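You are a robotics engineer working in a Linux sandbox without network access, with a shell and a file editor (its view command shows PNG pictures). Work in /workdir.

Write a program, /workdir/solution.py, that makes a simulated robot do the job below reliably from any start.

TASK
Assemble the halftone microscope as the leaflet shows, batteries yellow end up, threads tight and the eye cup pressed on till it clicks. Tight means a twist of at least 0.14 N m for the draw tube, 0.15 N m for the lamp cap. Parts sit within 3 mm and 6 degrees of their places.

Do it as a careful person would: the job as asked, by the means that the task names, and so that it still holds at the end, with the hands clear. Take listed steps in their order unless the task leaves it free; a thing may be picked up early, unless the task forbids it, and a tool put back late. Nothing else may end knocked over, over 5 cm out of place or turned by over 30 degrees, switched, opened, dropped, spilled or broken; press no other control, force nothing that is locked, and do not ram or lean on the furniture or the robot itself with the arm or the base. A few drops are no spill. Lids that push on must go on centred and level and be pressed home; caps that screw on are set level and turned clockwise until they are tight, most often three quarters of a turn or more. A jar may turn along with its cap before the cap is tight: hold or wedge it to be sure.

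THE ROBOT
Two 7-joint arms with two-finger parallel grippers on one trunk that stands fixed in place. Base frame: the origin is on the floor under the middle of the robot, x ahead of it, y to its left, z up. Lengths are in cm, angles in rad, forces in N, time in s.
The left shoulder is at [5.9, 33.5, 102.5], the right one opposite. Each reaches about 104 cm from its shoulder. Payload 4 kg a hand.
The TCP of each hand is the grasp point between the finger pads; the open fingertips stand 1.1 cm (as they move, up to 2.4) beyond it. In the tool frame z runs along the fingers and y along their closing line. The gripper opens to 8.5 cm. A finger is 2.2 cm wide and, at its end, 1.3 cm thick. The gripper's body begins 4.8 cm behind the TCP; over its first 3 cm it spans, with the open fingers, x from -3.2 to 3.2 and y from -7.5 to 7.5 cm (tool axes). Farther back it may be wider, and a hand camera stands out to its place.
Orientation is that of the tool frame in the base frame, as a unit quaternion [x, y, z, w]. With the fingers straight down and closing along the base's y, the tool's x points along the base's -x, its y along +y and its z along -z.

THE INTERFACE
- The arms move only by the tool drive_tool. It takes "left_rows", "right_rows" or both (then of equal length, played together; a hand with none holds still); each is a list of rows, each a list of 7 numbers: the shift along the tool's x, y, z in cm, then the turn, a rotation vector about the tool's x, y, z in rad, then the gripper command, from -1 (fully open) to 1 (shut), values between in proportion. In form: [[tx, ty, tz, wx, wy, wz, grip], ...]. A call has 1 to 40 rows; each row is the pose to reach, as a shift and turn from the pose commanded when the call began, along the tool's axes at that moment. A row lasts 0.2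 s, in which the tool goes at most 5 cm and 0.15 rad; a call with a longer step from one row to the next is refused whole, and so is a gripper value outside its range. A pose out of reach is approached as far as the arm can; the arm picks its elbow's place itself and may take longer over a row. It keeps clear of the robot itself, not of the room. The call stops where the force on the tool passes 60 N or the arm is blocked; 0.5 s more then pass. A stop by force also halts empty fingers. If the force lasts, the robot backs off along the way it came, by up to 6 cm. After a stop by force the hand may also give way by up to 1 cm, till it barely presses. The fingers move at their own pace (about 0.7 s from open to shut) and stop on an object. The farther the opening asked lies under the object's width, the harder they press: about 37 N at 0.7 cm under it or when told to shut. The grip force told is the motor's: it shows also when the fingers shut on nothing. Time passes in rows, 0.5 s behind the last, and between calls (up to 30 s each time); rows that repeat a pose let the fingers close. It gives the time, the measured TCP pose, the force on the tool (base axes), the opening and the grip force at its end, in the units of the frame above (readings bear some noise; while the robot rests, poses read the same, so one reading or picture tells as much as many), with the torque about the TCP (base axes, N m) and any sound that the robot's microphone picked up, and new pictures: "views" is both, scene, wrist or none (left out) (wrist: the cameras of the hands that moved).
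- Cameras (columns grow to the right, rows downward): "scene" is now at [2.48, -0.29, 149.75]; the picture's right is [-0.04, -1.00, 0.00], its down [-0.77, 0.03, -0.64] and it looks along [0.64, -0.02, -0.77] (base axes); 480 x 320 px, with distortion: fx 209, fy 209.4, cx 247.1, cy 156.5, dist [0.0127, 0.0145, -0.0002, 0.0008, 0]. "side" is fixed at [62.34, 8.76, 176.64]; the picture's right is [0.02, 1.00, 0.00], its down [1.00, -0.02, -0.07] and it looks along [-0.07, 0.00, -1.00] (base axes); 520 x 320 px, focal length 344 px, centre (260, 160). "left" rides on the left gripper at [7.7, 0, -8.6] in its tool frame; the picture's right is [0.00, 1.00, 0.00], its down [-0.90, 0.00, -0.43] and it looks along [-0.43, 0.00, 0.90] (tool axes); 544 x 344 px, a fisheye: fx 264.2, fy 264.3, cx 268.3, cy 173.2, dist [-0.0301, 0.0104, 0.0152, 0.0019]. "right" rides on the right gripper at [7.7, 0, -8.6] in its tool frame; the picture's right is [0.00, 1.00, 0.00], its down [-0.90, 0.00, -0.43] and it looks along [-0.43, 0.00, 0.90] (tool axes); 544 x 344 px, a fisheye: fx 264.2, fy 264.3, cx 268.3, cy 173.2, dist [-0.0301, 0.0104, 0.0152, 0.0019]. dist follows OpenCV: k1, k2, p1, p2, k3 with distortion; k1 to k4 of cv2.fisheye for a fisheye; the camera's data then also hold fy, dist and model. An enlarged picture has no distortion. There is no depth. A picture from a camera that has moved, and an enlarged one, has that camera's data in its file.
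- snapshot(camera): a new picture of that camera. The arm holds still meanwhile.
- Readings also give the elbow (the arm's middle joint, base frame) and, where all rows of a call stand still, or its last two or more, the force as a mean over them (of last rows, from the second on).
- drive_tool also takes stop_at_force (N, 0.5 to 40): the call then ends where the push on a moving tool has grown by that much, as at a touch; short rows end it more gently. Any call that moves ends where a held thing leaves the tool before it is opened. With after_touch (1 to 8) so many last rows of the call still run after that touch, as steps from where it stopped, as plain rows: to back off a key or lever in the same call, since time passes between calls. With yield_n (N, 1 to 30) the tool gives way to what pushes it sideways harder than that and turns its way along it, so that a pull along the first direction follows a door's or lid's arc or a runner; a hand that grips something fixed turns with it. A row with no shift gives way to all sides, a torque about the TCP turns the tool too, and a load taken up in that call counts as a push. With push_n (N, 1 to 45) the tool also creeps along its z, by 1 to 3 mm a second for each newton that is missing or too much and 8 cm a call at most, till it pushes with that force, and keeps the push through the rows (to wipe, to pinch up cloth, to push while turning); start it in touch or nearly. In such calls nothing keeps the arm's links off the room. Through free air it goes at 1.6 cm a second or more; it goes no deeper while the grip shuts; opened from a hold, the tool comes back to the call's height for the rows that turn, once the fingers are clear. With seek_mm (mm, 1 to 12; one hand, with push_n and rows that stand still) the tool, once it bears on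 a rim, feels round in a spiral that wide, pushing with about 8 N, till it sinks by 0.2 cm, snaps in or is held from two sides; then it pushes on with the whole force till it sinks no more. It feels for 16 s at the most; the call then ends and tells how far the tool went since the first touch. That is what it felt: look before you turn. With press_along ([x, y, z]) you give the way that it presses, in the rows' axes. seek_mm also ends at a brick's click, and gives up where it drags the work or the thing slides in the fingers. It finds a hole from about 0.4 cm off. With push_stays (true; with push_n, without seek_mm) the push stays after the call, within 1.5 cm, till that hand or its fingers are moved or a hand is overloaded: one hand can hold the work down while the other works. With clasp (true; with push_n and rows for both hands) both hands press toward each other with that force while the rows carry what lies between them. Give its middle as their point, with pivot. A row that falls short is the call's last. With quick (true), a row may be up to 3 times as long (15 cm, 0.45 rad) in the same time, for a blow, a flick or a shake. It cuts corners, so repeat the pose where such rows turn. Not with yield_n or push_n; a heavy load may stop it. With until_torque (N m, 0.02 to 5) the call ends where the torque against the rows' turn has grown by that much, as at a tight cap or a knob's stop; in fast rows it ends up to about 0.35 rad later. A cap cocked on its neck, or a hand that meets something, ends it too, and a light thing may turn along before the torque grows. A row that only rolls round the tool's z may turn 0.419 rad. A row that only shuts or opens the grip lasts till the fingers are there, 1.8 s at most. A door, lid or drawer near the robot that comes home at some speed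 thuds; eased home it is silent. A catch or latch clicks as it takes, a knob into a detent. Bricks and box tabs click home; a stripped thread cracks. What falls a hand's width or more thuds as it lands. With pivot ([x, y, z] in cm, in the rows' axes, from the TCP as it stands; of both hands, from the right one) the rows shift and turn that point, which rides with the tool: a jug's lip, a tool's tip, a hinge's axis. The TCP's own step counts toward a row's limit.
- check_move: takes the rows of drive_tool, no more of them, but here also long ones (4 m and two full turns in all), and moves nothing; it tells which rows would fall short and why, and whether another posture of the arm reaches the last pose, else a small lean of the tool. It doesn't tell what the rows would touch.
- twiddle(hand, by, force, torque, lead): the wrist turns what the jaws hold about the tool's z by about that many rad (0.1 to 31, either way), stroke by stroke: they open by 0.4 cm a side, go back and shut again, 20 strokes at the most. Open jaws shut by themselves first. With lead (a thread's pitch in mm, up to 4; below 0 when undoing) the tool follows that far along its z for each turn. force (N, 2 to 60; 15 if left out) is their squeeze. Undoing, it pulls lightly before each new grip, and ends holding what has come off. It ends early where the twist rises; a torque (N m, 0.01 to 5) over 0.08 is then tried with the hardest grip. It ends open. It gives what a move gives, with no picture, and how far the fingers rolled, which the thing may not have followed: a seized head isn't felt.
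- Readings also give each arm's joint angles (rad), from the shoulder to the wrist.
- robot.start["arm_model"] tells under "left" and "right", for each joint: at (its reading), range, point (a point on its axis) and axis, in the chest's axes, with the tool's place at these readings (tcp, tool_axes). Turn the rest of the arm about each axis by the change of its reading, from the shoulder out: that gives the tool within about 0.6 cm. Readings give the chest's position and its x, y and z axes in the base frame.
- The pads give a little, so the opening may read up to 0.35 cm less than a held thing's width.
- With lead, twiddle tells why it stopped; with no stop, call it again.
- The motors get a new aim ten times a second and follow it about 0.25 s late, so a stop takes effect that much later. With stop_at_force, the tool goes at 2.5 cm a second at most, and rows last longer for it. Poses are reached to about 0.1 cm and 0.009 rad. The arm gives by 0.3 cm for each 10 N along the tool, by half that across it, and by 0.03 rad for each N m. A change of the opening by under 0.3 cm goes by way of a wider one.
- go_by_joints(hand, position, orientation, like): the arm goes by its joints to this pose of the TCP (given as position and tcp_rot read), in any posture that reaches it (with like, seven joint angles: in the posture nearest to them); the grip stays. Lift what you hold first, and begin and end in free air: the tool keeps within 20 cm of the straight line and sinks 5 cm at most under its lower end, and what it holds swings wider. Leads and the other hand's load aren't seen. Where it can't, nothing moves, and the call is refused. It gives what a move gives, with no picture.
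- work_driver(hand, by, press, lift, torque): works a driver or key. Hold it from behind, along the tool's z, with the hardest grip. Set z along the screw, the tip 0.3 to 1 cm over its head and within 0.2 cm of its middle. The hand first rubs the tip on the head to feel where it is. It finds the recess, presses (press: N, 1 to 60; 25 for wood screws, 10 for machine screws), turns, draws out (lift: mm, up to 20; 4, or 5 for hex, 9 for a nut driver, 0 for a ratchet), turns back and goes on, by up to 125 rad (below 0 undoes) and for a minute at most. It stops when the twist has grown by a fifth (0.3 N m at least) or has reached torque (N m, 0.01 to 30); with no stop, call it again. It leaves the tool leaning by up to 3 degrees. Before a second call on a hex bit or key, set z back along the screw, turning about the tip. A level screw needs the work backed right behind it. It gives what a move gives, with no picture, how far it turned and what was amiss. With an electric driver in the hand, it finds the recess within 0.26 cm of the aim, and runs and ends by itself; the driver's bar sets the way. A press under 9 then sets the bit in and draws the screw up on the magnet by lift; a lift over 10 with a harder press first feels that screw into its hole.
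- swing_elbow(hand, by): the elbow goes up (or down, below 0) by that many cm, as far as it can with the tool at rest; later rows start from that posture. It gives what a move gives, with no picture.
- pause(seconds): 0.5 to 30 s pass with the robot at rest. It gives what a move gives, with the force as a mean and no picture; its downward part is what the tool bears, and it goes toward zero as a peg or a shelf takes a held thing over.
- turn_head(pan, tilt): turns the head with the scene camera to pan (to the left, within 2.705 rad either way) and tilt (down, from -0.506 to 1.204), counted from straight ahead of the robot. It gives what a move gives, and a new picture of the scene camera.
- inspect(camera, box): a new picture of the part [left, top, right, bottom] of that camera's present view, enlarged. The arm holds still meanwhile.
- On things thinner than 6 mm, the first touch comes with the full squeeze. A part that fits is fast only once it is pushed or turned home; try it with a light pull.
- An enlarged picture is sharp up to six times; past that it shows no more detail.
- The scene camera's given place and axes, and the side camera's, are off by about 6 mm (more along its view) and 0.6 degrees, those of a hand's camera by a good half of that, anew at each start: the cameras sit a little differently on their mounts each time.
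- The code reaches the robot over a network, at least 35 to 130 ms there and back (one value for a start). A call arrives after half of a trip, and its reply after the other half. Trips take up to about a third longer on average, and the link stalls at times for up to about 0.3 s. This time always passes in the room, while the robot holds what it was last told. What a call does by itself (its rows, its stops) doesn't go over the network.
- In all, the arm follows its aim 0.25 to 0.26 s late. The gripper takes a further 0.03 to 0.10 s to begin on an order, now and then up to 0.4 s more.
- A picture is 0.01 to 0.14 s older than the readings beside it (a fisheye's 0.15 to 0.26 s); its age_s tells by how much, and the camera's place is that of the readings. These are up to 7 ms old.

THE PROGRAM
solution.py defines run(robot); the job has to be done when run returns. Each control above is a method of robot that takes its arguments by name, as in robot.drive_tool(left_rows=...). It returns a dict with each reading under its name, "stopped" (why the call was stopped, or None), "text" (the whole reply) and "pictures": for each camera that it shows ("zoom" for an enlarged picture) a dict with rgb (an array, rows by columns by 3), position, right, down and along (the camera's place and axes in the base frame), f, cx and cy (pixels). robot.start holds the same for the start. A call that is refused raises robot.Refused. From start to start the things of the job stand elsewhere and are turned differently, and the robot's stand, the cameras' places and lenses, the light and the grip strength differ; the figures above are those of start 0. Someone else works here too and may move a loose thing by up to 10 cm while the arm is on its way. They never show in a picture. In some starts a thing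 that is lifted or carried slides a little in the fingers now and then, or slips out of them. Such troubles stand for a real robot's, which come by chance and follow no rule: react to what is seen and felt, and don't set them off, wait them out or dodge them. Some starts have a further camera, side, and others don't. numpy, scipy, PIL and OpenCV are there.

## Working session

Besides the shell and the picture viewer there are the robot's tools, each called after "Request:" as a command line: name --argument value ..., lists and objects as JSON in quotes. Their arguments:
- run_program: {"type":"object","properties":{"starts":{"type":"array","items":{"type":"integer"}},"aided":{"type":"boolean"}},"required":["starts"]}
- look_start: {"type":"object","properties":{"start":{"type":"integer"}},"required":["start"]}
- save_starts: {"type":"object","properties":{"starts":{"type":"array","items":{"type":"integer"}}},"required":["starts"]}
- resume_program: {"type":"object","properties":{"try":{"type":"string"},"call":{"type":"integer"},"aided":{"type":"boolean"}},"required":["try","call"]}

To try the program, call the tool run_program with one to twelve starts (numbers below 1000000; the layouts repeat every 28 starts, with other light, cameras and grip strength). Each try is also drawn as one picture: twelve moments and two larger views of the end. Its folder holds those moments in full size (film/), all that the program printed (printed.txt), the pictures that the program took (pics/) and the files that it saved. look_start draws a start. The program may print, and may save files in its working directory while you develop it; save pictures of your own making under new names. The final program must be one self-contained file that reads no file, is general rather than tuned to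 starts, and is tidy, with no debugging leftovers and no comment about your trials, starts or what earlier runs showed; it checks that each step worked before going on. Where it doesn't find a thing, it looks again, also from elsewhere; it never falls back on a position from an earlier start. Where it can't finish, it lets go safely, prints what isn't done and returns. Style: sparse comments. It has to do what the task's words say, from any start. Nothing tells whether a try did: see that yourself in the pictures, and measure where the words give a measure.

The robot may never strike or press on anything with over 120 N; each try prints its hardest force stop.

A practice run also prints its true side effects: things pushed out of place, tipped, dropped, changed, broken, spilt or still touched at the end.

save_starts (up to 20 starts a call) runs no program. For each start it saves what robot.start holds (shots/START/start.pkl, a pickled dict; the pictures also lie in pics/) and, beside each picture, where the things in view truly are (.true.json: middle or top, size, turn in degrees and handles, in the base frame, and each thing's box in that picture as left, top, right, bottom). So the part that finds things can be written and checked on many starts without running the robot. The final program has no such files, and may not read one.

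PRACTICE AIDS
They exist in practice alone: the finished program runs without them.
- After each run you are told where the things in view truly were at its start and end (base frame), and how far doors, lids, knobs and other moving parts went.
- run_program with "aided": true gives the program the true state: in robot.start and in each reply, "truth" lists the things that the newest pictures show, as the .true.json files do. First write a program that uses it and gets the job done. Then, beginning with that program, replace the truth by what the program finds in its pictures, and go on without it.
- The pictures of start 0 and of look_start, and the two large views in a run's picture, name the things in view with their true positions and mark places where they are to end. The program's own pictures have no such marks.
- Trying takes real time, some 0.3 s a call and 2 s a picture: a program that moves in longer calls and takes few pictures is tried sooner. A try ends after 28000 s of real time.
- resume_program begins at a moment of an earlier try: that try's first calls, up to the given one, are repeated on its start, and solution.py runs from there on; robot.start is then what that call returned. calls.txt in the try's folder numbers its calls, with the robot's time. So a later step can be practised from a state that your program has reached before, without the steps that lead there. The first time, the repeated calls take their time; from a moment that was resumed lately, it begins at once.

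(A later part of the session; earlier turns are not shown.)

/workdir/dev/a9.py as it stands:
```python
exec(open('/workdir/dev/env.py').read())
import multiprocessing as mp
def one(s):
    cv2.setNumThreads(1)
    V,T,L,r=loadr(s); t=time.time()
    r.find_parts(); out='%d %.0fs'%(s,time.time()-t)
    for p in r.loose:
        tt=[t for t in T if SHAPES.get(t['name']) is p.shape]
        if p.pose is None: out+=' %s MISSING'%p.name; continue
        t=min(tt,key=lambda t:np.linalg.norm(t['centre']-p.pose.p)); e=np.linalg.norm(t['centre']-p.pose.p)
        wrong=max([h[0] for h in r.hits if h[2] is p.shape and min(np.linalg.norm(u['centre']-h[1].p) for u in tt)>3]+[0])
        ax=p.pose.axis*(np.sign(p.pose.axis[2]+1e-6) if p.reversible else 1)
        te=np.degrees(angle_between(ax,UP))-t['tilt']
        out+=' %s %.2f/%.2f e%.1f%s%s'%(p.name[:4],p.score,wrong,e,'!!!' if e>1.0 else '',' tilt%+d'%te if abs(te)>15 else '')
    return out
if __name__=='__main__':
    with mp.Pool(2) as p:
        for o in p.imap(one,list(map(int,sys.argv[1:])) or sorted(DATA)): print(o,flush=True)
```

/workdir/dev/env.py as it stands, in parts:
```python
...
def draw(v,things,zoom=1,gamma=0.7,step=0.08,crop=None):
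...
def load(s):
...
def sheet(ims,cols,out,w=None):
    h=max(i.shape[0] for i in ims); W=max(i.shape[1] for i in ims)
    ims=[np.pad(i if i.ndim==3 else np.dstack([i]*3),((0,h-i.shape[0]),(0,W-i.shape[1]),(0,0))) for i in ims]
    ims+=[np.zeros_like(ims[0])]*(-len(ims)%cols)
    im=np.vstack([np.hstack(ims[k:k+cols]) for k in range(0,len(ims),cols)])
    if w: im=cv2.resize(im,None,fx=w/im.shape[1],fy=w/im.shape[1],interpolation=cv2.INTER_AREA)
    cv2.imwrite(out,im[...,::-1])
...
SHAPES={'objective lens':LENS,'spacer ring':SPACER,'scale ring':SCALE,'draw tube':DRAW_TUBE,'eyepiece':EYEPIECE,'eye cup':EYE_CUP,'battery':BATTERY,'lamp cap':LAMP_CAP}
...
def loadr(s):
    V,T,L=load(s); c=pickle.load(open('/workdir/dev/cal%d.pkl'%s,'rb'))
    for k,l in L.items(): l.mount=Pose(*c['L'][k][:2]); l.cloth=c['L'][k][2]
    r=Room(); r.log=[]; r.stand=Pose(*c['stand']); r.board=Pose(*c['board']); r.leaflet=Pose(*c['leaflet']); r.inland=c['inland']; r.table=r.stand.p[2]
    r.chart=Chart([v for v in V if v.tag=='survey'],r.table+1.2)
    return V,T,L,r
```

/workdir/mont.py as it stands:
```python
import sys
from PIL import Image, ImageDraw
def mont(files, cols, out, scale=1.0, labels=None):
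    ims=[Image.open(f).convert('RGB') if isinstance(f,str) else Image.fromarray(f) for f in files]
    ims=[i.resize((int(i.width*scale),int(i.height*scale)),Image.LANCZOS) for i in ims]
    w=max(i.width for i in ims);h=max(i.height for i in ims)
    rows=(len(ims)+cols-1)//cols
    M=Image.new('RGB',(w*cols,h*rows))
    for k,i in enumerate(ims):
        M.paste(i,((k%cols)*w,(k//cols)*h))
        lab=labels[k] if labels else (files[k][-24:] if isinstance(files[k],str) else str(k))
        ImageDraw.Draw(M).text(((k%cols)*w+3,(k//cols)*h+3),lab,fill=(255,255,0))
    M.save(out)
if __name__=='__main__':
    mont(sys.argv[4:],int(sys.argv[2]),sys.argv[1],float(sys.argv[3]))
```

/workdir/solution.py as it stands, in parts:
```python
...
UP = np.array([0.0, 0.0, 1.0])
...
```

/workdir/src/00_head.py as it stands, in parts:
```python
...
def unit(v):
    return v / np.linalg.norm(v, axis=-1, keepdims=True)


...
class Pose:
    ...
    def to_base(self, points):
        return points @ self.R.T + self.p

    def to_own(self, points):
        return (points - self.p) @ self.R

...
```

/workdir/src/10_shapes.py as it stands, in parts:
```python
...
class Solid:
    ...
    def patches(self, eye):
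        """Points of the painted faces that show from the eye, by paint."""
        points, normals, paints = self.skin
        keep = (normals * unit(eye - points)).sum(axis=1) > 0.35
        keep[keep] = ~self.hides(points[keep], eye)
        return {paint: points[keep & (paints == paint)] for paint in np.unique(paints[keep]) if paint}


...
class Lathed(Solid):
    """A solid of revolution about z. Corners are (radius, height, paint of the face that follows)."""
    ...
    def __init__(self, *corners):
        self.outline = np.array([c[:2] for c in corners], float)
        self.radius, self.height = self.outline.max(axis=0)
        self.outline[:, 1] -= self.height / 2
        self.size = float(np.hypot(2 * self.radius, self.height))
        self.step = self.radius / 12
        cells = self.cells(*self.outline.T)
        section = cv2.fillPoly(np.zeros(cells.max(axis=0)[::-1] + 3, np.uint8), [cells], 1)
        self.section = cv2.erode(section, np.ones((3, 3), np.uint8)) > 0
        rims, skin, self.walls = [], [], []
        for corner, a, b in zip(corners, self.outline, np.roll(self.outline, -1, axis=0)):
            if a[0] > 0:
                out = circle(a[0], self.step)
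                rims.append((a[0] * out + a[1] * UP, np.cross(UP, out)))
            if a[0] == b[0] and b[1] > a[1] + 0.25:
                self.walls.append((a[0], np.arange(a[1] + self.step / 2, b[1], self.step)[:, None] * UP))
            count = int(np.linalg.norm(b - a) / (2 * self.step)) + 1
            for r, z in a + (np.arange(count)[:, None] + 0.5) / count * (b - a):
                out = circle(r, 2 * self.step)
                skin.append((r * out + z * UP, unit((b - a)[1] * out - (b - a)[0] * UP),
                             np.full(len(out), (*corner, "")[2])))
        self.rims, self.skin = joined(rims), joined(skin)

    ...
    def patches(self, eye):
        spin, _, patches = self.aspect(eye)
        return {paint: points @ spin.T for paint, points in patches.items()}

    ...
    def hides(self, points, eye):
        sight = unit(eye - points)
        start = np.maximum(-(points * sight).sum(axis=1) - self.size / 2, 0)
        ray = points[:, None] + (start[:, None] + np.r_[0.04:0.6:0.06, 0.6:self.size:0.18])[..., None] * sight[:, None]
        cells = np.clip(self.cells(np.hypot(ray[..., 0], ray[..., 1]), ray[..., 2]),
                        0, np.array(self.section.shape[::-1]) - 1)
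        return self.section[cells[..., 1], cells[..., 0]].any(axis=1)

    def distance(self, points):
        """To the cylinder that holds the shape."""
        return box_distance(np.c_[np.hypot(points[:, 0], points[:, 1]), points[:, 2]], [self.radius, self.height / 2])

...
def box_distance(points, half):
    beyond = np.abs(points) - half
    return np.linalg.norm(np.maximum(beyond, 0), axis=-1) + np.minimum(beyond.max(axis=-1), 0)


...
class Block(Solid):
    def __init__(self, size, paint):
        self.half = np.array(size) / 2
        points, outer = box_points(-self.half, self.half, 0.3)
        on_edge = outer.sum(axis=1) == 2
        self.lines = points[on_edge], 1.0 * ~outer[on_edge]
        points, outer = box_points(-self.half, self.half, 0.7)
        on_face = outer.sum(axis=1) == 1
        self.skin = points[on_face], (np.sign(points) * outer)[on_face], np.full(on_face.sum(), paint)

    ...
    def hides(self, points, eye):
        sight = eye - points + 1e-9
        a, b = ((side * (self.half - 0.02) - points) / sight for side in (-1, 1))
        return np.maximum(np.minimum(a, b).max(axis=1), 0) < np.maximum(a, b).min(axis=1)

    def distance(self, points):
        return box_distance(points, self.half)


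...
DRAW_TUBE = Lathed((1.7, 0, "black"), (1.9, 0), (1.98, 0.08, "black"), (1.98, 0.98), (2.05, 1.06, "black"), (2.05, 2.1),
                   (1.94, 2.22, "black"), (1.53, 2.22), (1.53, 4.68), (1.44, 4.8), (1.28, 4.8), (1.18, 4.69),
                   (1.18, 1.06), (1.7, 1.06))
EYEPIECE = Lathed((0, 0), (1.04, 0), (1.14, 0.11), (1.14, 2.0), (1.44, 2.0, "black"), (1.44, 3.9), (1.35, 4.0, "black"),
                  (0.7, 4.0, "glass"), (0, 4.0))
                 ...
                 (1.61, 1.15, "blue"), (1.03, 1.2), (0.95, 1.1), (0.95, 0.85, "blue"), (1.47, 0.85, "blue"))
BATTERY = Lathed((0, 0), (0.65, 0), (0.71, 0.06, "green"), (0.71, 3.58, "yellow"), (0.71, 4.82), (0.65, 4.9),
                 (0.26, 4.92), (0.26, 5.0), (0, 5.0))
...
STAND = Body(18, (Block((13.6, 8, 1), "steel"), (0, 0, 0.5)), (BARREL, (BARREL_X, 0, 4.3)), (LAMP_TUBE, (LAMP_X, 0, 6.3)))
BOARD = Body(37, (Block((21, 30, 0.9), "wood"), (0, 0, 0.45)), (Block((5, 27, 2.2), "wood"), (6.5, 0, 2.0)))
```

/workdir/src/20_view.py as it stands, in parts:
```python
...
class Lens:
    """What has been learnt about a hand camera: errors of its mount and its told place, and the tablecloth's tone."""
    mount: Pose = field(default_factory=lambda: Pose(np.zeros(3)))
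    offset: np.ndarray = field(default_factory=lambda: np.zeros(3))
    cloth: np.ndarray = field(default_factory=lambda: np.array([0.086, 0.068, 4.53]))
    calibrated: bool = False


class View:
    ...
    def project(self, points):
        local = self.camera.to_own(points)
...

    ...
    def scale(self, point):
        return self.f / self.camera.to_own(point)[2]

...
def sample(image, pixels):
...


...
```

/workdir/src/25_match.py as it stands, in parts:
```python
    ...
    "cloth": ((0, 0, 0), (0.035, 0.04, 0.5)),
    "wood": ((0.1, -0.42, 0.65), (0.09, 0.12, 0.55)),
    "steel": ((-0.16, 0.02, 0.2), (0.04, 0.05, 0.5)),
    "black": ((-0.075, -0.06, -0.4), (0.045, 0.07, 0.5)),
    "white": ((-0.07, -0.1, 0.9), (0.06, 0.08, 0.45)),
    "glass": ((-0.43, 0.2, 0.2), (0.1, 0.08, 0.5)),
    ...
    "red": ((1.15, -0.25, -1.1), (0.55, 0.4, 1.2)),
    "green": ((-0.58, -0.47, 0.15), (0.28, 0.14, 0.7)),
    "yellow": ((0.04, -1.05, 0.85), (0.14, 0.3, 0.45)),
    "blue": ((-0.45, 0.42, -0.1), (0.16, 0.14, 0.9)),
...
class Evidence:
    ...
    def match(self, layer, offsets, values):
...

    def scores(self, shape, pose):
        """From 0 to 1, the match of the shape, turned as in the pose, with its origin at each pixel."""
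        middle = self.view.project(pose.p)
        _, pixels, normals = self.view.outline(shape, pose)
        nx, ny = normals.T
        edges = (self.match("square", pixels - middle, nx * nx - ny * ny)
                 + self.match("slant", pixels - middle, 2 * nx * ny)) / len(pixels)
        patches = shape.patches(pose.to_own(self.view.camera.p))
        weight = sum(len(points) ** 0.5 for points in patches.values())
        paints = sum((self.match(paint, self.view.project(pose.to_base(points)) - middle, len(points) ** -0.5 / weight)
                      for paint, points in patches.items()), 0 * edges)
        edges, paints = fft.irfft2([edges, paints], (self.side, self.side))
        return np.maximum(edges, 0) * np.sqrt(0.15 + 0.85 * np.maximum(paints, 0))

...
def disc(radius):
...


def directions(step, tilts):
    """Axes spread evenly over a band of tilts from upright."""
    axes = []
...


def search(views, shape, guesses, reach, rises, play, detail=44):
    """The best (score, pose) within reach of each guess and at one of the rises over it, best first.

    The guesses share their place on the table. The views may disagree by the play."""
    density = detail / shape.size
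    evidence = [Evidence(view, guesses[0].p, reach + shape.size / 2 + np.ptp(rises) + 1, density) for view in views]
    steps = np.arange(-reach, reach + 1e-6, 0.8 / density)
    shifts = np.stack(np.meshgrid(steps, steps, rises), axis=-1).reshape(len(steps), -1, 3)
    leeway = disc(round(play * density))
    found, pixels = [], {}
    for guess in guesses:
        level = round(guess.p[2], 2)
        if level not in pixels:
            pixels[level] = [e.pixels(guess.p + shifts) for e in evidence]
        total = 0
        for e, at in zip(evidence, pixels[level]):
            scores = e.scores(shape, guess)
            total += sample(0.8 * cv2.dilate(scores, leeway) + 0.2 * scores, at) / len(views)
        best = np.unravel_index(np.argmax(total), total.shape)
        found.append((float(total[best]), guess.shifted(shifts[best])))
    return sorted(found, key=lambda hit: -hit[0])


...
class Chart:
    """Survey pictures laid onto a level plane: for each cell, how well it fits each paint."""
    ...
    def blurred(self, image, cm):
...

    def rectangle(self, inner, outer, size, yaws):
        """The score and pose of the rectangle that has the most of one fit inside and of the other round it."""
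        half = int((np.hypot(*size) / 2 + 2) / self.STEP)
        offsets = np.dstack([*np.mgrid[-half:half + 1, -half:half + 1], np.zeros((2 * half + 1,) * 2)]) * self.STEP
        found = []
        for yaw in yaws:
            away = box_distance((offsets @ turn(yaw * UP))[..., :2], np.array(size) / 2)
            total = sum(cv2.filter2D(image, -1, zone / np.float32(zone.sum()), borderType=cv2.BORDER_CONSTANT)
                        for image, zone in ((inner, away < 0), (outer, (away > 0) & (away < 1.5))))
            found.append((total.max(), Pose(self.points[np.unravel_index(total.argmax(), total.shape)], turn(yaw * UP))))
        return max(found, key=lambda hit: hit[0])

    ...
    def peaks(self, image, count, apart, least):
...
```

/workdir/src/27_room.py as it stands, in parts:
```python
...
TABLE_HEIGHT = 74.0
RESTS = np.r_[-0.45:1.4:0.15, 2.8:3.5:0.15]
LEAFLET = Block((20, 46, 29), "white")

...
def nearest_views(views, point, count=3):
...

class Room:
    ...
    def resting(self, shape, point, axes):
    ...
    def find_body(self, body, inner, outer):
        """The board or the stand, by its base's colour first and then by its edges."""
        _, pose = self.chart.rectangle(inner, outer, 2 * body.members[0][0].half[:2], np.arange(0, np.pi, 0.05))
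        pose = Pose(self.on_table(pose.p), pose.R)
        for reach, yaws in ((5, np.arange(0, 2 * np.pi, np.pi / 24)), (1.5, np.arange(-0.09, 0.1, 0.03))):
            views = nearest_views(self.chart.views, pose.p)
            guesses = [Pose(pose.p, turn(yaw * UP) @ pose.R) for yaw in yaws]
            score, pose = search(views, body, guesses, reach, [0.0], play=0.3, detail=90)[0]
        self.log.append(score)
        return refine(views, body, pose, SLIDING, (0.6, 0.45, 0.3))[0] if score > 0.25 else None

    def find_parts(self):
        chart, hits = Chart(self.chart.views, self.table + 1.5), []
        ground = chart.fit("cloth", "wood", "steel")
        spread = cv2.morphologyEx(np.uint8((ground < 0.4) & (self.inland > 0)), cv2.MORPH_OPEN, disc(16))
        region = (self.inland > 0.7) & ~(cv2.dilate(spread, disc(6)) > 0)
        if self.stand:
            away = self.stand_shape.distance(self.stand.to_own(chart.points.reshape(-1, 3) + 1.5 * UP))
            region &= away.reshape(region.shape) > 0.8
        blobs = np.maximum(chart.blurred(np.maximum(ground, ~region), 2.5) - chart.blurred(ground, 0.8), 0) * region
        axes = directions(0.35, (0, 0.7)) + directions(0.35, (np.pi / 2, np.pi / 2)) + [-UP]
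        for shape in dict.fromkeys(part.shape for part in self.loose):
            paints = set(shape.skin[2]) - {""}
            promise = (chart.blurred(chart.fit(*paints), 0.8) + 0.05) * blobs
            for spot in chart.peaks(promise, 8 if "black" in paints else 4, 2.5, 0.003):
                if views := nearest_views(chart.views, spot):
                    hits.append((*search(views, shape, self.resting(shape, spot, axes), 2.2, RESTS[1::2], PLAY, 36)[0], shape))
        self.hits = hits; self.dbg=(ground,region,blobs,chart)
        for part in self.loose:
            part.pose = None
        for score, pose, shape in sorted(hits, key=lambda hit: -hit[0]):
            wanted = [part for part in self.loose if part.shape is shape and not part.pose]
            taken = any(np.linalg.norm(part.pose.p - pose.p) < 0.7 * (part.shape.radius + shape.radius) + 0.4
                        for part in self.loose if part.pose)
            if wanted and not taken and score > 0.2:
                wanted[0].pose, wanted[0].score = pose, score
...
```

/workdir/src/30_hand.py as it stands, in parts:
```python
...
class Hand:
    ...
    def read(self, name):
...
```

View /workdir/v/a.png

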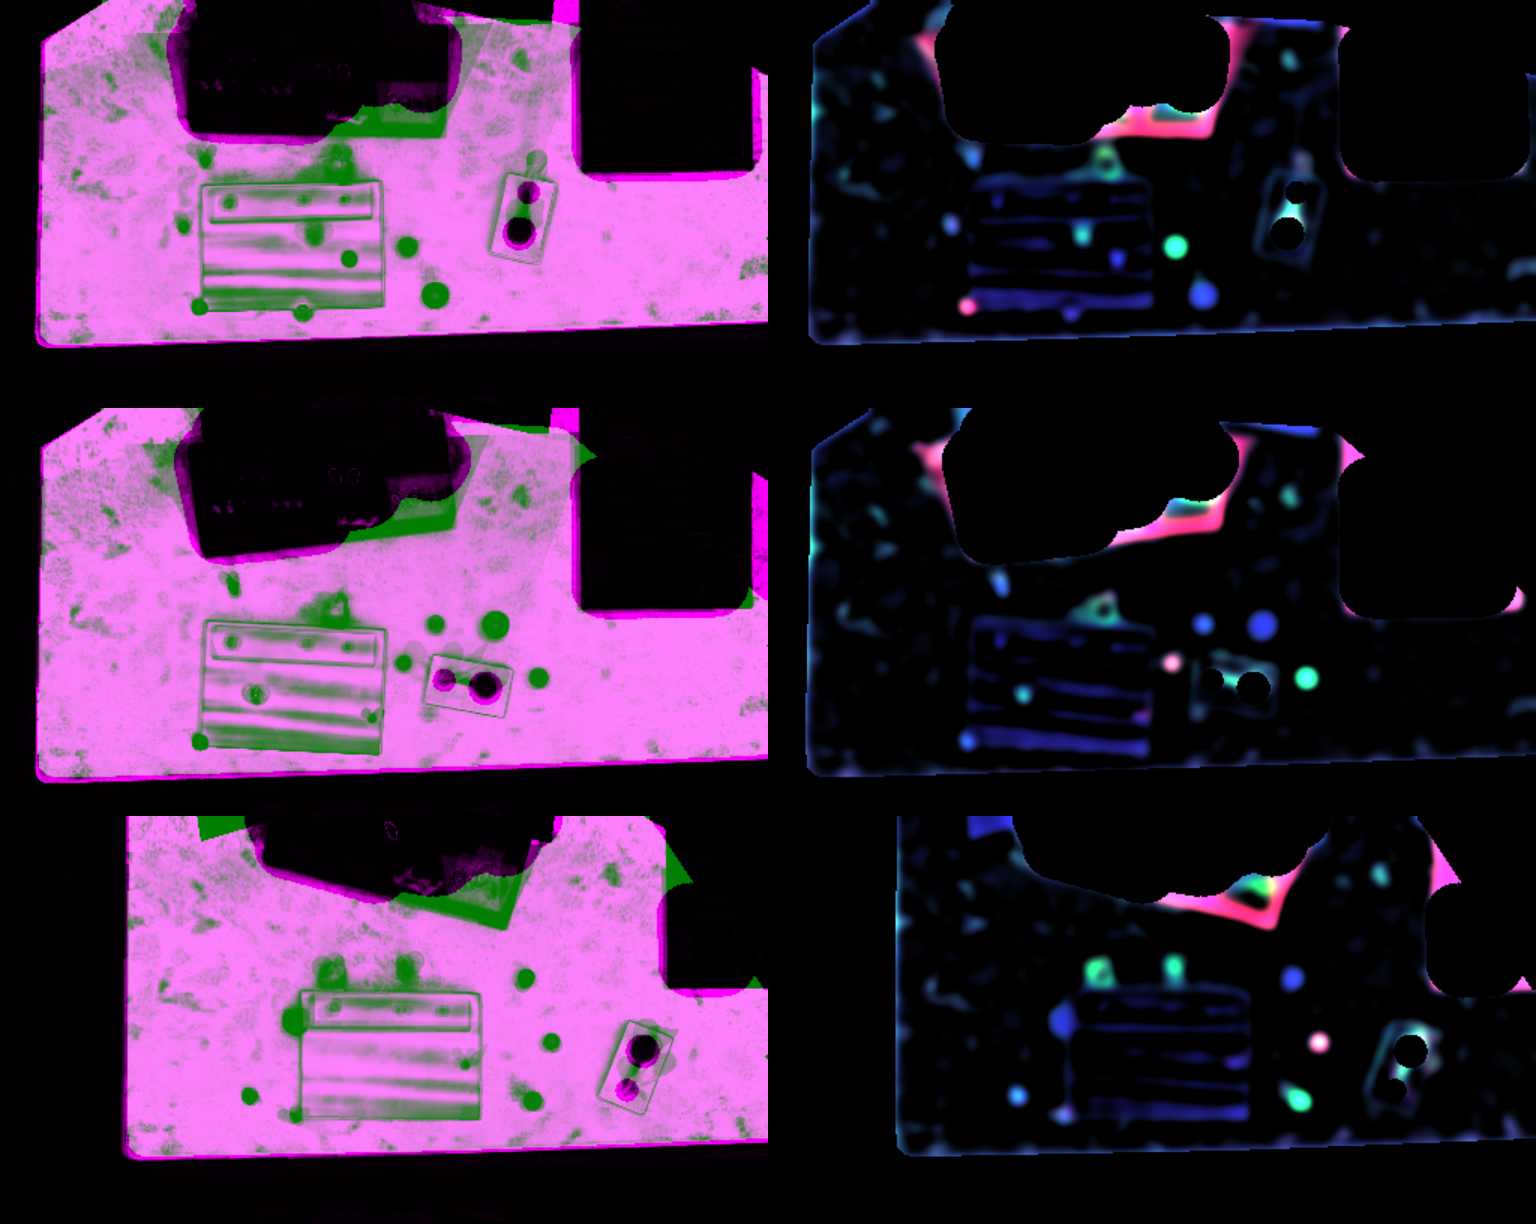

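```bash
cd /workdir && cat > dev/a13.py <<'E'
exec(open('/workdir/dev/env.py').read())
ims=[]
F=pickle.load(open('/workdir/dev/fits2.pkl','rb'))
for s,n,y in ((2,'battery',2),(7,'battery',-1),(7,'battery',20),(1,'battery',20),(13,'battery',4),(14,'lamp cap',-24),(5,'lamp cap',-25),(8,'eyepiece',-13),(13,'eyepiece',28),(14,'eyepiece',10),(3,'eyepiece',12),(32,'lamp cap',-13)):
    V,T,L,r=loadr(s); t=min([t for t in F[s]['things'] if t['name']==n],key=lambda t:abs(t['true'][1]-y)); po=Pose(t['true'],t['R'])
    vs=nearest_views(r.chart.views,po.p,4)
    print(s,n,[round(search([v],SHAPES[n],[po],0.3,[0],0.0,36)[0][0],2) for v in vs])
    row=[draw(v,[(SHAPES[n],po)][:1],zoom=2,crop=95) if k==0 else draw(v,[(SHAPES[n],po)],zoom=2,crop=95) for k,v in enumerate(vs)]
    row=[]
    for v in vs:
        c=v.project(po.p); h=v.scale(po.p)*4; g=c+np.dstack(np.mgrid[-1:1:190j,-1:1:190j][::-1])*h
        row.append((255*(sample(v.rgb,g)/255.)**0.7).astype(np.uint8))
    ims+=row+[np.zeros_like(row[0])]*(4-len(row))
sheet(ims,8,'v/a.png')
E
python3 dev/a13.py
```

```text
2 battery [0.17, 0.17]
7 battery [0.19, 0.38]
7 battery [0.17, 0.18]
1 battery [0.19, 0.17, 0.4, 0.42]
13 battery [0.19, 0.18, 0.44, 0.46]
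14 lamp cap [0.44]
5 lamp cap [0.54]
8 eyepiece [0.4, 0.35]
13 eyepiece [0.24, 0.35]
14 eyepiece [0.42, 0.33]
3 eyepiece [0.34, 0.35, 0.37]
32 lamp cap [0.35, 0.37]
```

View /workdir/v/a.png

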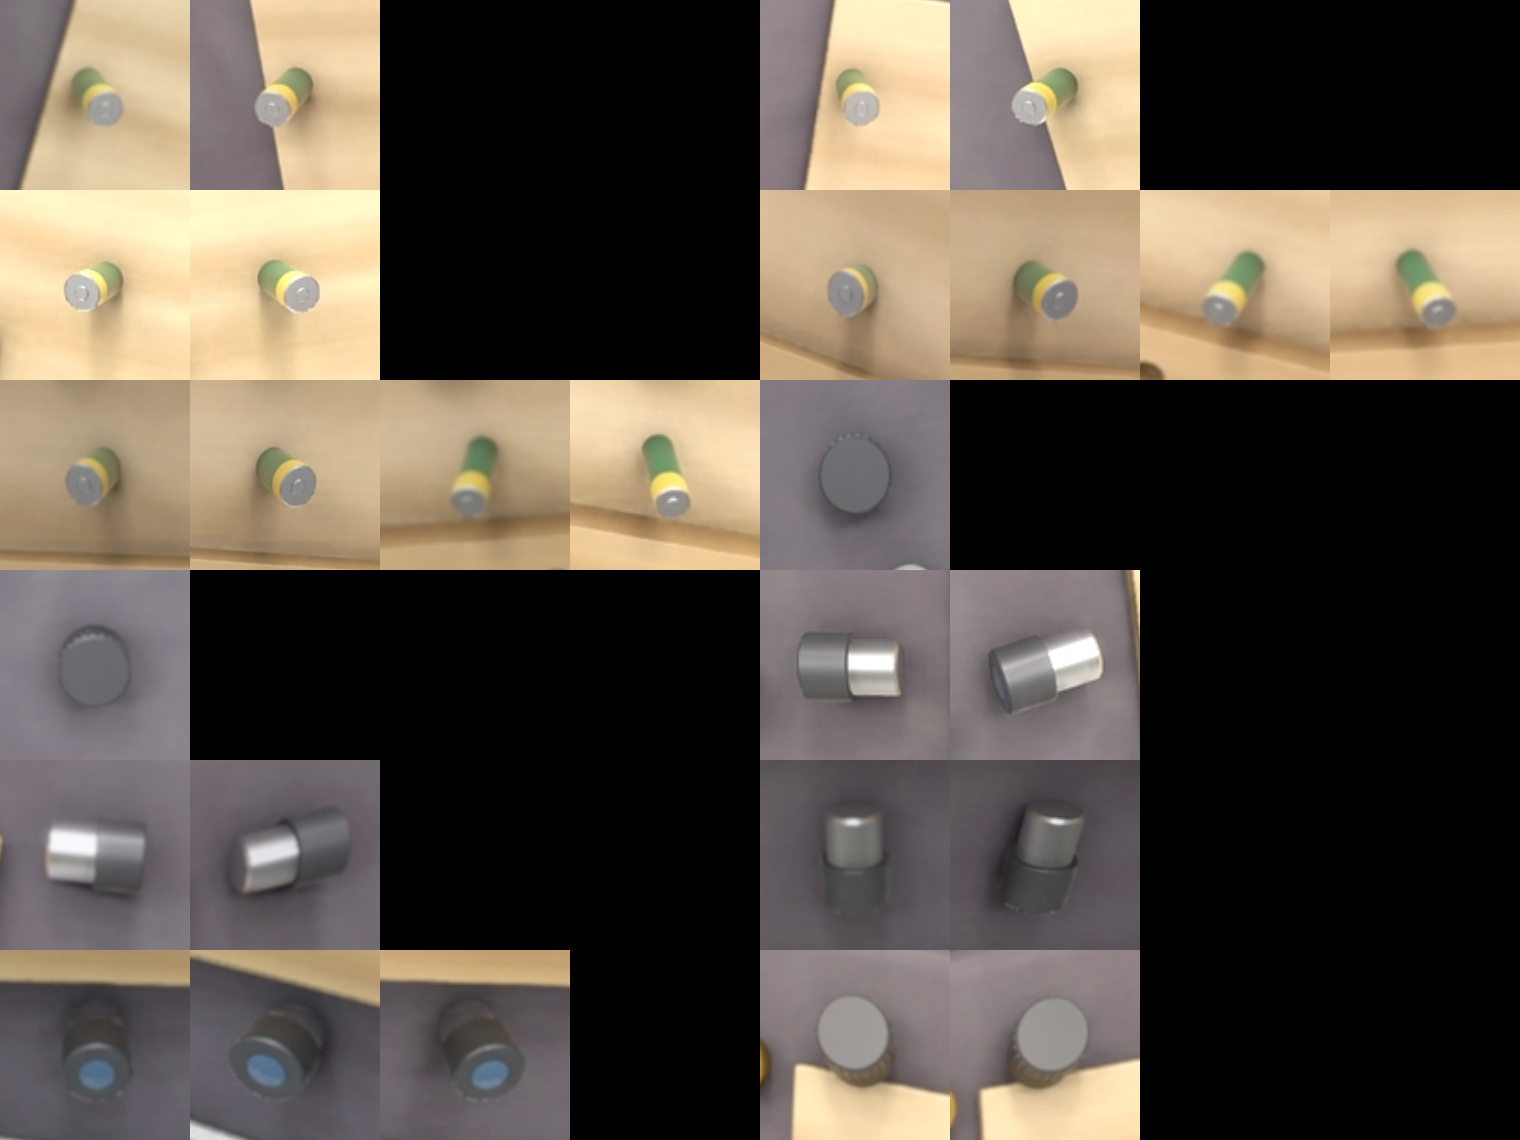

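```bash
cd /workdir && python3 - <<'E'
s=open('/workdir/src/10_shapes.py').read()
s=s.replace('''        """Points of the painted faces that show from the eye, by paint."""
        points, normals, paints = self.skin
        keep = (normals * unit(eye - points)).sum(axis=1) > 0.35
        keep[keep] = ~self.hides(points[keep], eye)
        return {paint: points[keep & (paints == paint)] for paint in np.unique(paints[keep]) if paint}
''','''        """Points of the painted faces that show from the eye, and the area that each takes up there, by paint."""
        points, normals, paints = self.skin
        areas = (normals * unit(eye - points)).sum(axis=1)
        keep = areas > 0.1 * np.linalg.norm(normals, axis=1)
        keep[keep] = ~self.hides(points[keep], eye)
        return {paint: (points[keep & (paints == paint)], areas[keep & (paints == paint)])
                for paint in np.unique(paints[keep]) if paint}
''')
s=s.replace("return {paint: points @ spin.T for paint, points in patches.items()}","return {paint: (points @ spin.T, areas) for paint, (points, areas) in patches.items()}")
s=s.replace('''                skin.append((r * out + z * UP, unit((b - a)[1] * out - (b - a)[0] * UP),
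                             np.full(len(out), (*corner, "")[2])))''','''                normals = ((b - a)[1] * out - (b - a)[0] * UP) * 2 * np.pi * r / len(out) / count
                skin.append((r * out + z * UP, normals, np.full(len(out), (*corner, "")[2])))''')
s=s.replace("(np.sign(points) * outer)[on_face], np.full","0.5 * (np.sign(points) * outer)[on_face], np.full")
s=s.replace("(1.53, 4.68), (1.44, 4.8), (1.28, 4.8),",'(1.53, 4.68), (1.44, 4.8, "chrome"), (1.28, 4.8),')
s=s.replace("EYEPIECE = Lathed((0, 0), (1.04, 0), (1.14, 0.11), (1.14, 2.0)",'EYEPIECE = Lathed((0, 0, "chrome"), (1.04, 0), (1.14, 0.11, "chrome"), (1.14, 2.0)')
s=s.replace('BATTERY = Lathed((0, 0), (0.65, 0), (0.71, 0.06, "green"), (0.71, 3.58, "yellow"), (0.71, 4.82), (0.65, 4.9),','BATTERY = Lathed((0, 0, "chrome"), (0.65, 0), (0.71, 0.06, "green"), (0.71, 3.58, "yellow"), (0.71, 4.82), (0.65, 4.9, "chrome"),')
open('/workdir/src/10_shapes.py','w').write(s)
s=open('/workdir/src/25_match.py').read()
s=s.replace('''        weight = sum(len(points) ** 0.5 for points in patches.values())
        paints = sum((self.match(paint, self.view.project(pose.to_base(points)) - middle, len(points) ** -0.5 / weight)
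                      for paint, points in patches.items()), 0 * edges)
''','''        weight = sum(areas.sum() ** 0.5 for _, areas in patches.values())
        paints = sum(self.match(paint, self.view.project(pose.to_base(points)) - middle, areas / areas.sum() ** 0.5 / weight)
                     for paint, (points, areas) in patches.items())
''')
s=s.replace('"wood": ((0.1, -0.42, 0.65), (0.09, 0.12, 0.55))','"wood": ((0.09, -0.39, 0.65), (0.1, 0.16, 0.55))')
s=s.replace('''    "black": ((-0.075, -0.06, -0.4), (0.045, 0.07, 0.5)),
''','''    "black": ((-0.075, -0.08, -0.3), (0.05, 0.09, 0.7)),
    "chrome": ((-0.075, -0.07, 0.45), (0.055, 0.08, 0.7)),
''')
s=s.replace('"green": ((-0.58, -0.47, 0.15), (0.28, 0.14, 0.7))','"green": ((-0.5, -0.52, 0.15), (0.3, 0.22, 0.7))').replace('"yellow": ((0.04, -1.05, 0.85), (0.14, 0.3, 0.45))','"yellow": ((0.04, -1.0, 0.85), (0.14, 0.33, 0.5))')
s=s.replace("def search(views, shape, guesses, reach, rises, play, detail=44):","def search(views, shape, guesses, reach, rises, detail):").replace('''    """The best (score, pose) within reach of each guess and at one of the rises over it, best first.

    The guesses share their place on the table. The views may disagree by the play."""''','''    """The best (score, pose) within reach of a guess and at one of the rises over it. The guesses share one spot."""''')
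s=s.replace("    leeway = disc(round(play * density))\n","").replace('''            total += sample(0.8''','''            leeway = disc(round(e.view.lens.play * density))
            total += sample(0.8''').replace("    return sorted(found, key=lambda hit: -hit[0])","    return max(found, key=lambda hit: hit[0])")
s=s.replace("reach + shape.size / 2 + np.ptp(rises) + 1","reach + shape.size / 2 + max(rises) + 1")
open('/workdir/src/25_match.py','w').write(s)
s=open('/workdir/src/20_view.py').read()
s=s.replace("    calibrated: bool = False\n","    play: float = 0.35\n")
open('/workdir/src/20_view.py','w').write(s)
s=open('/workdir/src/27_room.py').read()
s=s.replace("RESTS = np.r_[-0.45:1.4:0.15, 2.8:3.5:0.15]\n","")
s=s.replace("search(views, body, guesses, reach, [0.0], play=0.3, detail=90)[0]","search(views, body, guesses, reach, [0.0], 90)")
a=s.index('    def find_parts(')
s=s[:a]+'''    def floors(self, spot):
        """Heights over the table of the level faces that a part near this spot may rest on."""
        return [0.0] + [at[2] + block.half[2] for body, pose in ((BOARD, self.board), (STAND, self.stand)) if pose
                        for block, at in body.members if isinstance(block, Block)
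                        and box_distance((pose.to_own(spot) - at)[:2], block.half[:2]) < 2.5]

    def open_ground(self, chart):
        """Where on the table a loose part may be: not at the leaflet, between the columns or on any large print."""
        other = np.uint8((chart.fit("cloth", "wood", "steel") < 0.4) & (self.inland > 0))
        large = cv2.morphologyEx(other, cv2.MORPH_OPEN, np.ones((31, 31), np.uint8))
        region = (self.inland > 0.7) & (cv2.dilate(large, disc(3)) == 0)
        if self.stand:
            region &= box_distance(self.stand.to_own(chart.points)[..., :2], [5.5, 2.2]) > 0
        if self.leaflet:
            region &= LEAFLET.distance(self.leaflet.to_own(chart.points)) > 0
        return region

    def find_parts(self):
        chart, hits = Chart(self.chart.views, self.table + 1.5), []
        ground, region = chart.fit("cloth", "wood", "steel"), self.open_ground(chart)
        blobs = np.maximum(chart.blurred(np.maximum(ground, self.inland == 0), 2.5) - chart.blurred(ground, 0.8), 0) * region
        axes = directions(0.35, (0, 0.7)) + directions(0.35, (np.pi / 2, np.pi / 2)) + [-UP]
        for shape in dict.fromkeys(part.shape for part in self.loose):
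            paints = set(shape.skin[2]) - {"", "chrome"}
            fit = chart.fit(*paints)
            promise = blobs * (np.maximum(chart.blurred(fit, 0.8) - 2 * chart.blurred(fit, 3), 0) + 0.04)
            for spot in chart.peaks(promise, 8 if "black" in paints else 5, 2.5, 0.002):
                if views := nearest_views(chart.views, spot):
                    rises = np.add.outer(self.floors(spot), [-0.2, 0.0, 0.2]).ravel()
                    hits.append((*search(views, shape, self.resting(shape, spot, axes), 2.2, rises, 36), shape))
        self.hits = hits; self.dbg=(ground,region,blobs,chart)
        for part in self.loose:
            part.pose = None
        for score, pose, shape in sorted(hits, key=lambda hit: -hit[0]):
            wanted = [part for part in self.loose if part.shape is shape and not part.pose]
            taken = any(np.linalg.norm(part.pose.p - pose.p) < 0.7 * (part.shape.radius + shape.radius) + 0.4
                        for part in self.loose if part.pose)
            if wanted and not taken and score > 0.2:
                wanted[0].pose, wanted[0].score = pose, score


'''
open('/workdir/src/27_room.py','w').write(s)
s=open('/workdir/dev/env.py').read()
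s=s.replace("    r=Room(); r.log=[]; r.stand=Pose","    L['right'].play=0.08; L['left'].play=0.2\n    r=Room(); r.log=[]; r.stand=Pose")
open('/workdir/dev/env.py','w').write(s)
E
OMP_NUM_THREADS=1 python3 dev/a9.py
```

```text
0 13s obje 0.56/0.34 e0.1 spac 0.71/0.33 e0.6 scal 0.79/0.27 e0.2 draw tube MISSING eyep 0.61/0.32 e0.3 eye  0.83/0.23 e0.1 firs 0.50/0.14 e0.1 seco 0.48/0.14 e0.3 lamp 0.55/0.42 e0.2
1 15s obje 0.54/0.29 e0.2 spac 0.75/0.30 e0.1 scal 0.66/0.28 e0.3 draw 0.60/0.26 e0.1 eyep 0.46/0.42 e0.2 eye  0.82/0.22 e0.2 firs 0.52/0.13 e0.2 seco 0.41/0.13 e0.1 lamp 0.55/0.38 e0.2
2 9s obje 0.62/0.34 e0.1 tilt+20 spac 0.83/0.44 e0.2 scal 0.82/0.33 e0.2 draw tube MISSING eyep 0.66/0.39 e0.1 eye  0.82/0.26 e0.1 firs 0.50/0.17 e0.2 seco 0.36/0.17 e0.1 tilt+180 lamp 0.55/0.49 e0.2
3 14s obje 0.67/0.36 e0.0 spac 0.84/0.42 e0.2 scal 0.79/0.37 e0.1 draw 0.60/0.28 e0.2 eyep 0.33/0.43 e0.3 eye  0.79/0.21 e0.0 firs 0.47/0.25 e0.1 seco 0.46/0.25 e0.2 lamp 0.57/0.43 e0.3
5 7s obje 0.68/0.36 e0.6 spac 0.87/0.40 e0.2 scal 0.68/0.37 e0.3 draw 0.43/0.42 e0.8 tilt+20 eyep 0.31/0.43 e1.3!!! tilt+40 eye  0.76/0.24 e0.7 firs 0.37/0.32 e0.1 seco 0.37/0.32 e0.8 lamp 0.61/0.43 e0.1
7 9s obje 0.66/0.37 e0.2 spac 0.79/0.32 e0.1 scal 0.82/0.38 e0.2 draw 0.57/0.31 e0.3 eyep 0.61/0.44 e0.0 eye  0.74/0.22 e0.3 tilt-17 firs 0.34/0.23 e0.2 seco 0.23/0.23 e22.4!!! tilt+20 lamp 0.59/0.46 e0.5 tilt+20
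8 9s obje 0.71/0.35 e0.2 spac 0.32/0.32 e17.0!!! tilt+40 scal 0.79/0.36 e0.2 draw 0.59/0.29 e0.2 eyep 0.40/0.45 e16.3!!! tilt+90 eye  0.82/0.22 e0.2 firs 0.51/0.20 e0.1 tilt+180 seco 0.46/0.20 e0.1 lamp 0.64/0.41 e0.3
9 7s obje 0.54/0.36 e0.1 spac 0.84/0.40 e0.1 scal 0.66/0.37 e0.2 draw 0.71/0.31 e0.1 eyep 0.54/0.54 e0.6 tilt+20 eye  0.82/0.22 e0.3 firs 0.54/0.26 e0.1 seco 0.51/0.26 e0.1 lamp 0.65/0.62 e0.3 tilt+20
11 7s obje 0.66/0.36 e0.2 spac 0.85/0.40 e0.2 scal 0.86/0.37 e0.2 draw 0.58/0.28 e0.4 eyep 0.49/0.50 e0.3 eye  0.82/0.25 e0.3 firs 0.50/0.30 e0.1 seco 0.47/0.30 e0.2 lamp 0.73/0.51 e0.2
13 9s obje 0.64/0.36 e0.1 spac 0.84/0.54 e0.1 scal 0.70/0.37 e0.1 draw 0.23/0.28 e45.3!!! tilt+40 eyep 0.36/0.47 e0.2 eye  0.80/0.23 e0.1 firs 0.49/0.23 e0.1 seco 0.40/0.23 e0.1 lamp 0.65/0.65 e45.7!!! tilt+20
14 7s obje 0.56/0.32 e0.2 tilt+20 spac 0.88/0.38 e0.1 scal 0.67/0.32 e0.2 draw 0.58/0.40 e0.1 eyep 0.31/0.51 e0.3 eye  0.85/0.24 e0.1 firs 0.56/0.27 e0.3 tilt+180 seco 0.48/0.27 e0.2 lamp 0.56/0.48 e0.6 tilt+20
15 10s obje 0.58/0.36 e0.2 tilt+20 spac 0.85/0.29 e0.1 scal 0.71/0.37 e0.0 draw 0.41/0.34 e0.6 tilt+20 eyep 0.62/0.45 e0.6 tilt+20 eye  0.81/0.25 e0.2 firs 0.49/0.21 e0.1 seco 0.41/0.21 e0.3 lamp 0.71/0.46 e0.2
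16 9s obje 0.64/0.36 e0.1 spac 0.83/0.51 e0.2 scal 0.90/0.37 e0.2 draw 0.50/0.27 e0.3 eyep 0.56/0.46 e0.0 eye  0.71/0.20 e0.4 tilt-16 firs 0.51/0.22 e0.1 seco 0.49/0.22 e0.1 lamp 0.67/0.45 e0.1
18 8s obje 0.65/0.36 e0.0 spac 0.80/0.33 e0.0 scal 0.73/0.37 e0.1 draw 0.59/0.24 e0.0 eyep 0.55/0.42 e0.6 tilt+20 eye  0.83/0.20 e0.2 firs 0.42/0.16 e0.2 tilt+180 seco 0.35/0.16 e0.3 lamp 0.56/0.47 e0.2
19 10s obje 0.70/0.33 e0.2 spac 0.77/0.40 e0.1 scal 0.76/0.32 e0.1 draw 0.30/0.30 e15.8!!! tilt+40 eyep 0.53/0.40 e0.1 eye  0.83/0.21 e0.1 firs 0.50/0.17 e0.1 tilt+180 seco 0.45/0.17 e0.1 lamp 0.60/0.60 e16.9!!! tilt+20
32 8s obje 0.63/0.35 e0.1 spac 0.77/0.21 e0.1 scal 0.70/0.36 e0.2 draw 0.59/0.26 e0.2 eyep 0.49/0.50 e16.7!!! tilt+180 eye  0.74/0.20 e0.8 firs 0.52/0.20 e0.6 tilt+20 seco 0.44/0.20 e0.3 lamp 0.37/0.48 e16.7!!!
```

```bash
cd /workdir && cat > dev/a12.py <<'E'
exec(open('/workdir/dev/env.py').read())
ims=[]
for s in map(int,sys.argv[1:]):
    V,T,L,r=loadr(s); r.find_parts(); g,reg,b,c=r.dbg
    a=np.dstack([g,reg*0.5,g]); pr=lambda p:np.clip((np.maximum(c.blurred(c.fit(p),0.8)-2*c.blurred(c.fit(p),3),0)+0.04)*b*20,0,1)
    d=np.dstack([pr('white'),pr('black'),np.clip(b*2,0,1)])
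    ims+=[cv2.resize((255*x[::-1,::-1]).astype(np.uint8),None,fx=1.5,fy=1.5)[60:370] for x in (a,d)]
    print(s,[(round(h[0],2),h[1].p.round(0).tolist()) for h in r.hits if h[2] is DRAW_TUBE],[t['centre'] for t in T if 'draw' in t['name']])
sheet(ims,2,'v/a.png')
E
python3 dev/a12.py 0 2 8 19
```

```text
0 [(0.25, [62.0, -4.0, 77.0]), (0.25, [64.0, 11.0, 77.0]), (0.19, [61.0, 6.0, 77.0]), (0.05, [95.0, -21.0, 77.0]), (0.16, [52.0, 31.0, 78.0]), (0.23, [54.0, -9.0, 77.0])] [array([75.7,  7.2, 76.9])]
2 [(0.32, [59.0, -26.0, 76.0]), (0.35, [56.0, 21.0, 77.0]), (0.23, [61.0, -3.0, 77.0]), (0.04, [87.0, -22.0, 77.0]), (0.22, [67.0, -9.0, 77.0]), (0.16, [48.0, 30.0, 76.0])] [array([69.5,  7.8, 76.8])]
8 [(0.29, [48.0, 19.0, 76.0]), (0.21, [61.0, -13.0, 76.0]), (0.59, [55.0, 20.0, 77.0]), (0.21, [50.0, -26.0, 77.0]), (0.57, [55.0, 20.0, 77.0]), (0.04, [88.0, -33.0, 77.0]), (0.17, [67.0, -12.0, 77.0])] [array([55.3, 20.4, 77.3])]
19 [(0.3, [84.0, 29.0, 77.0]), (0.26, [57.0, 9.0, 77.0]), (0.5, [71.0, 20.0, 76.0]), (0.55, [71.0, 20.0, 77.0]), (0.15, [67.0, 12.0, 77.0]), (0.19, [74.0, -11.0, 77.0]), (0.24, [62.0, -14.0, 77.0])] [array([70.4, 20.4, 77.3])]
```

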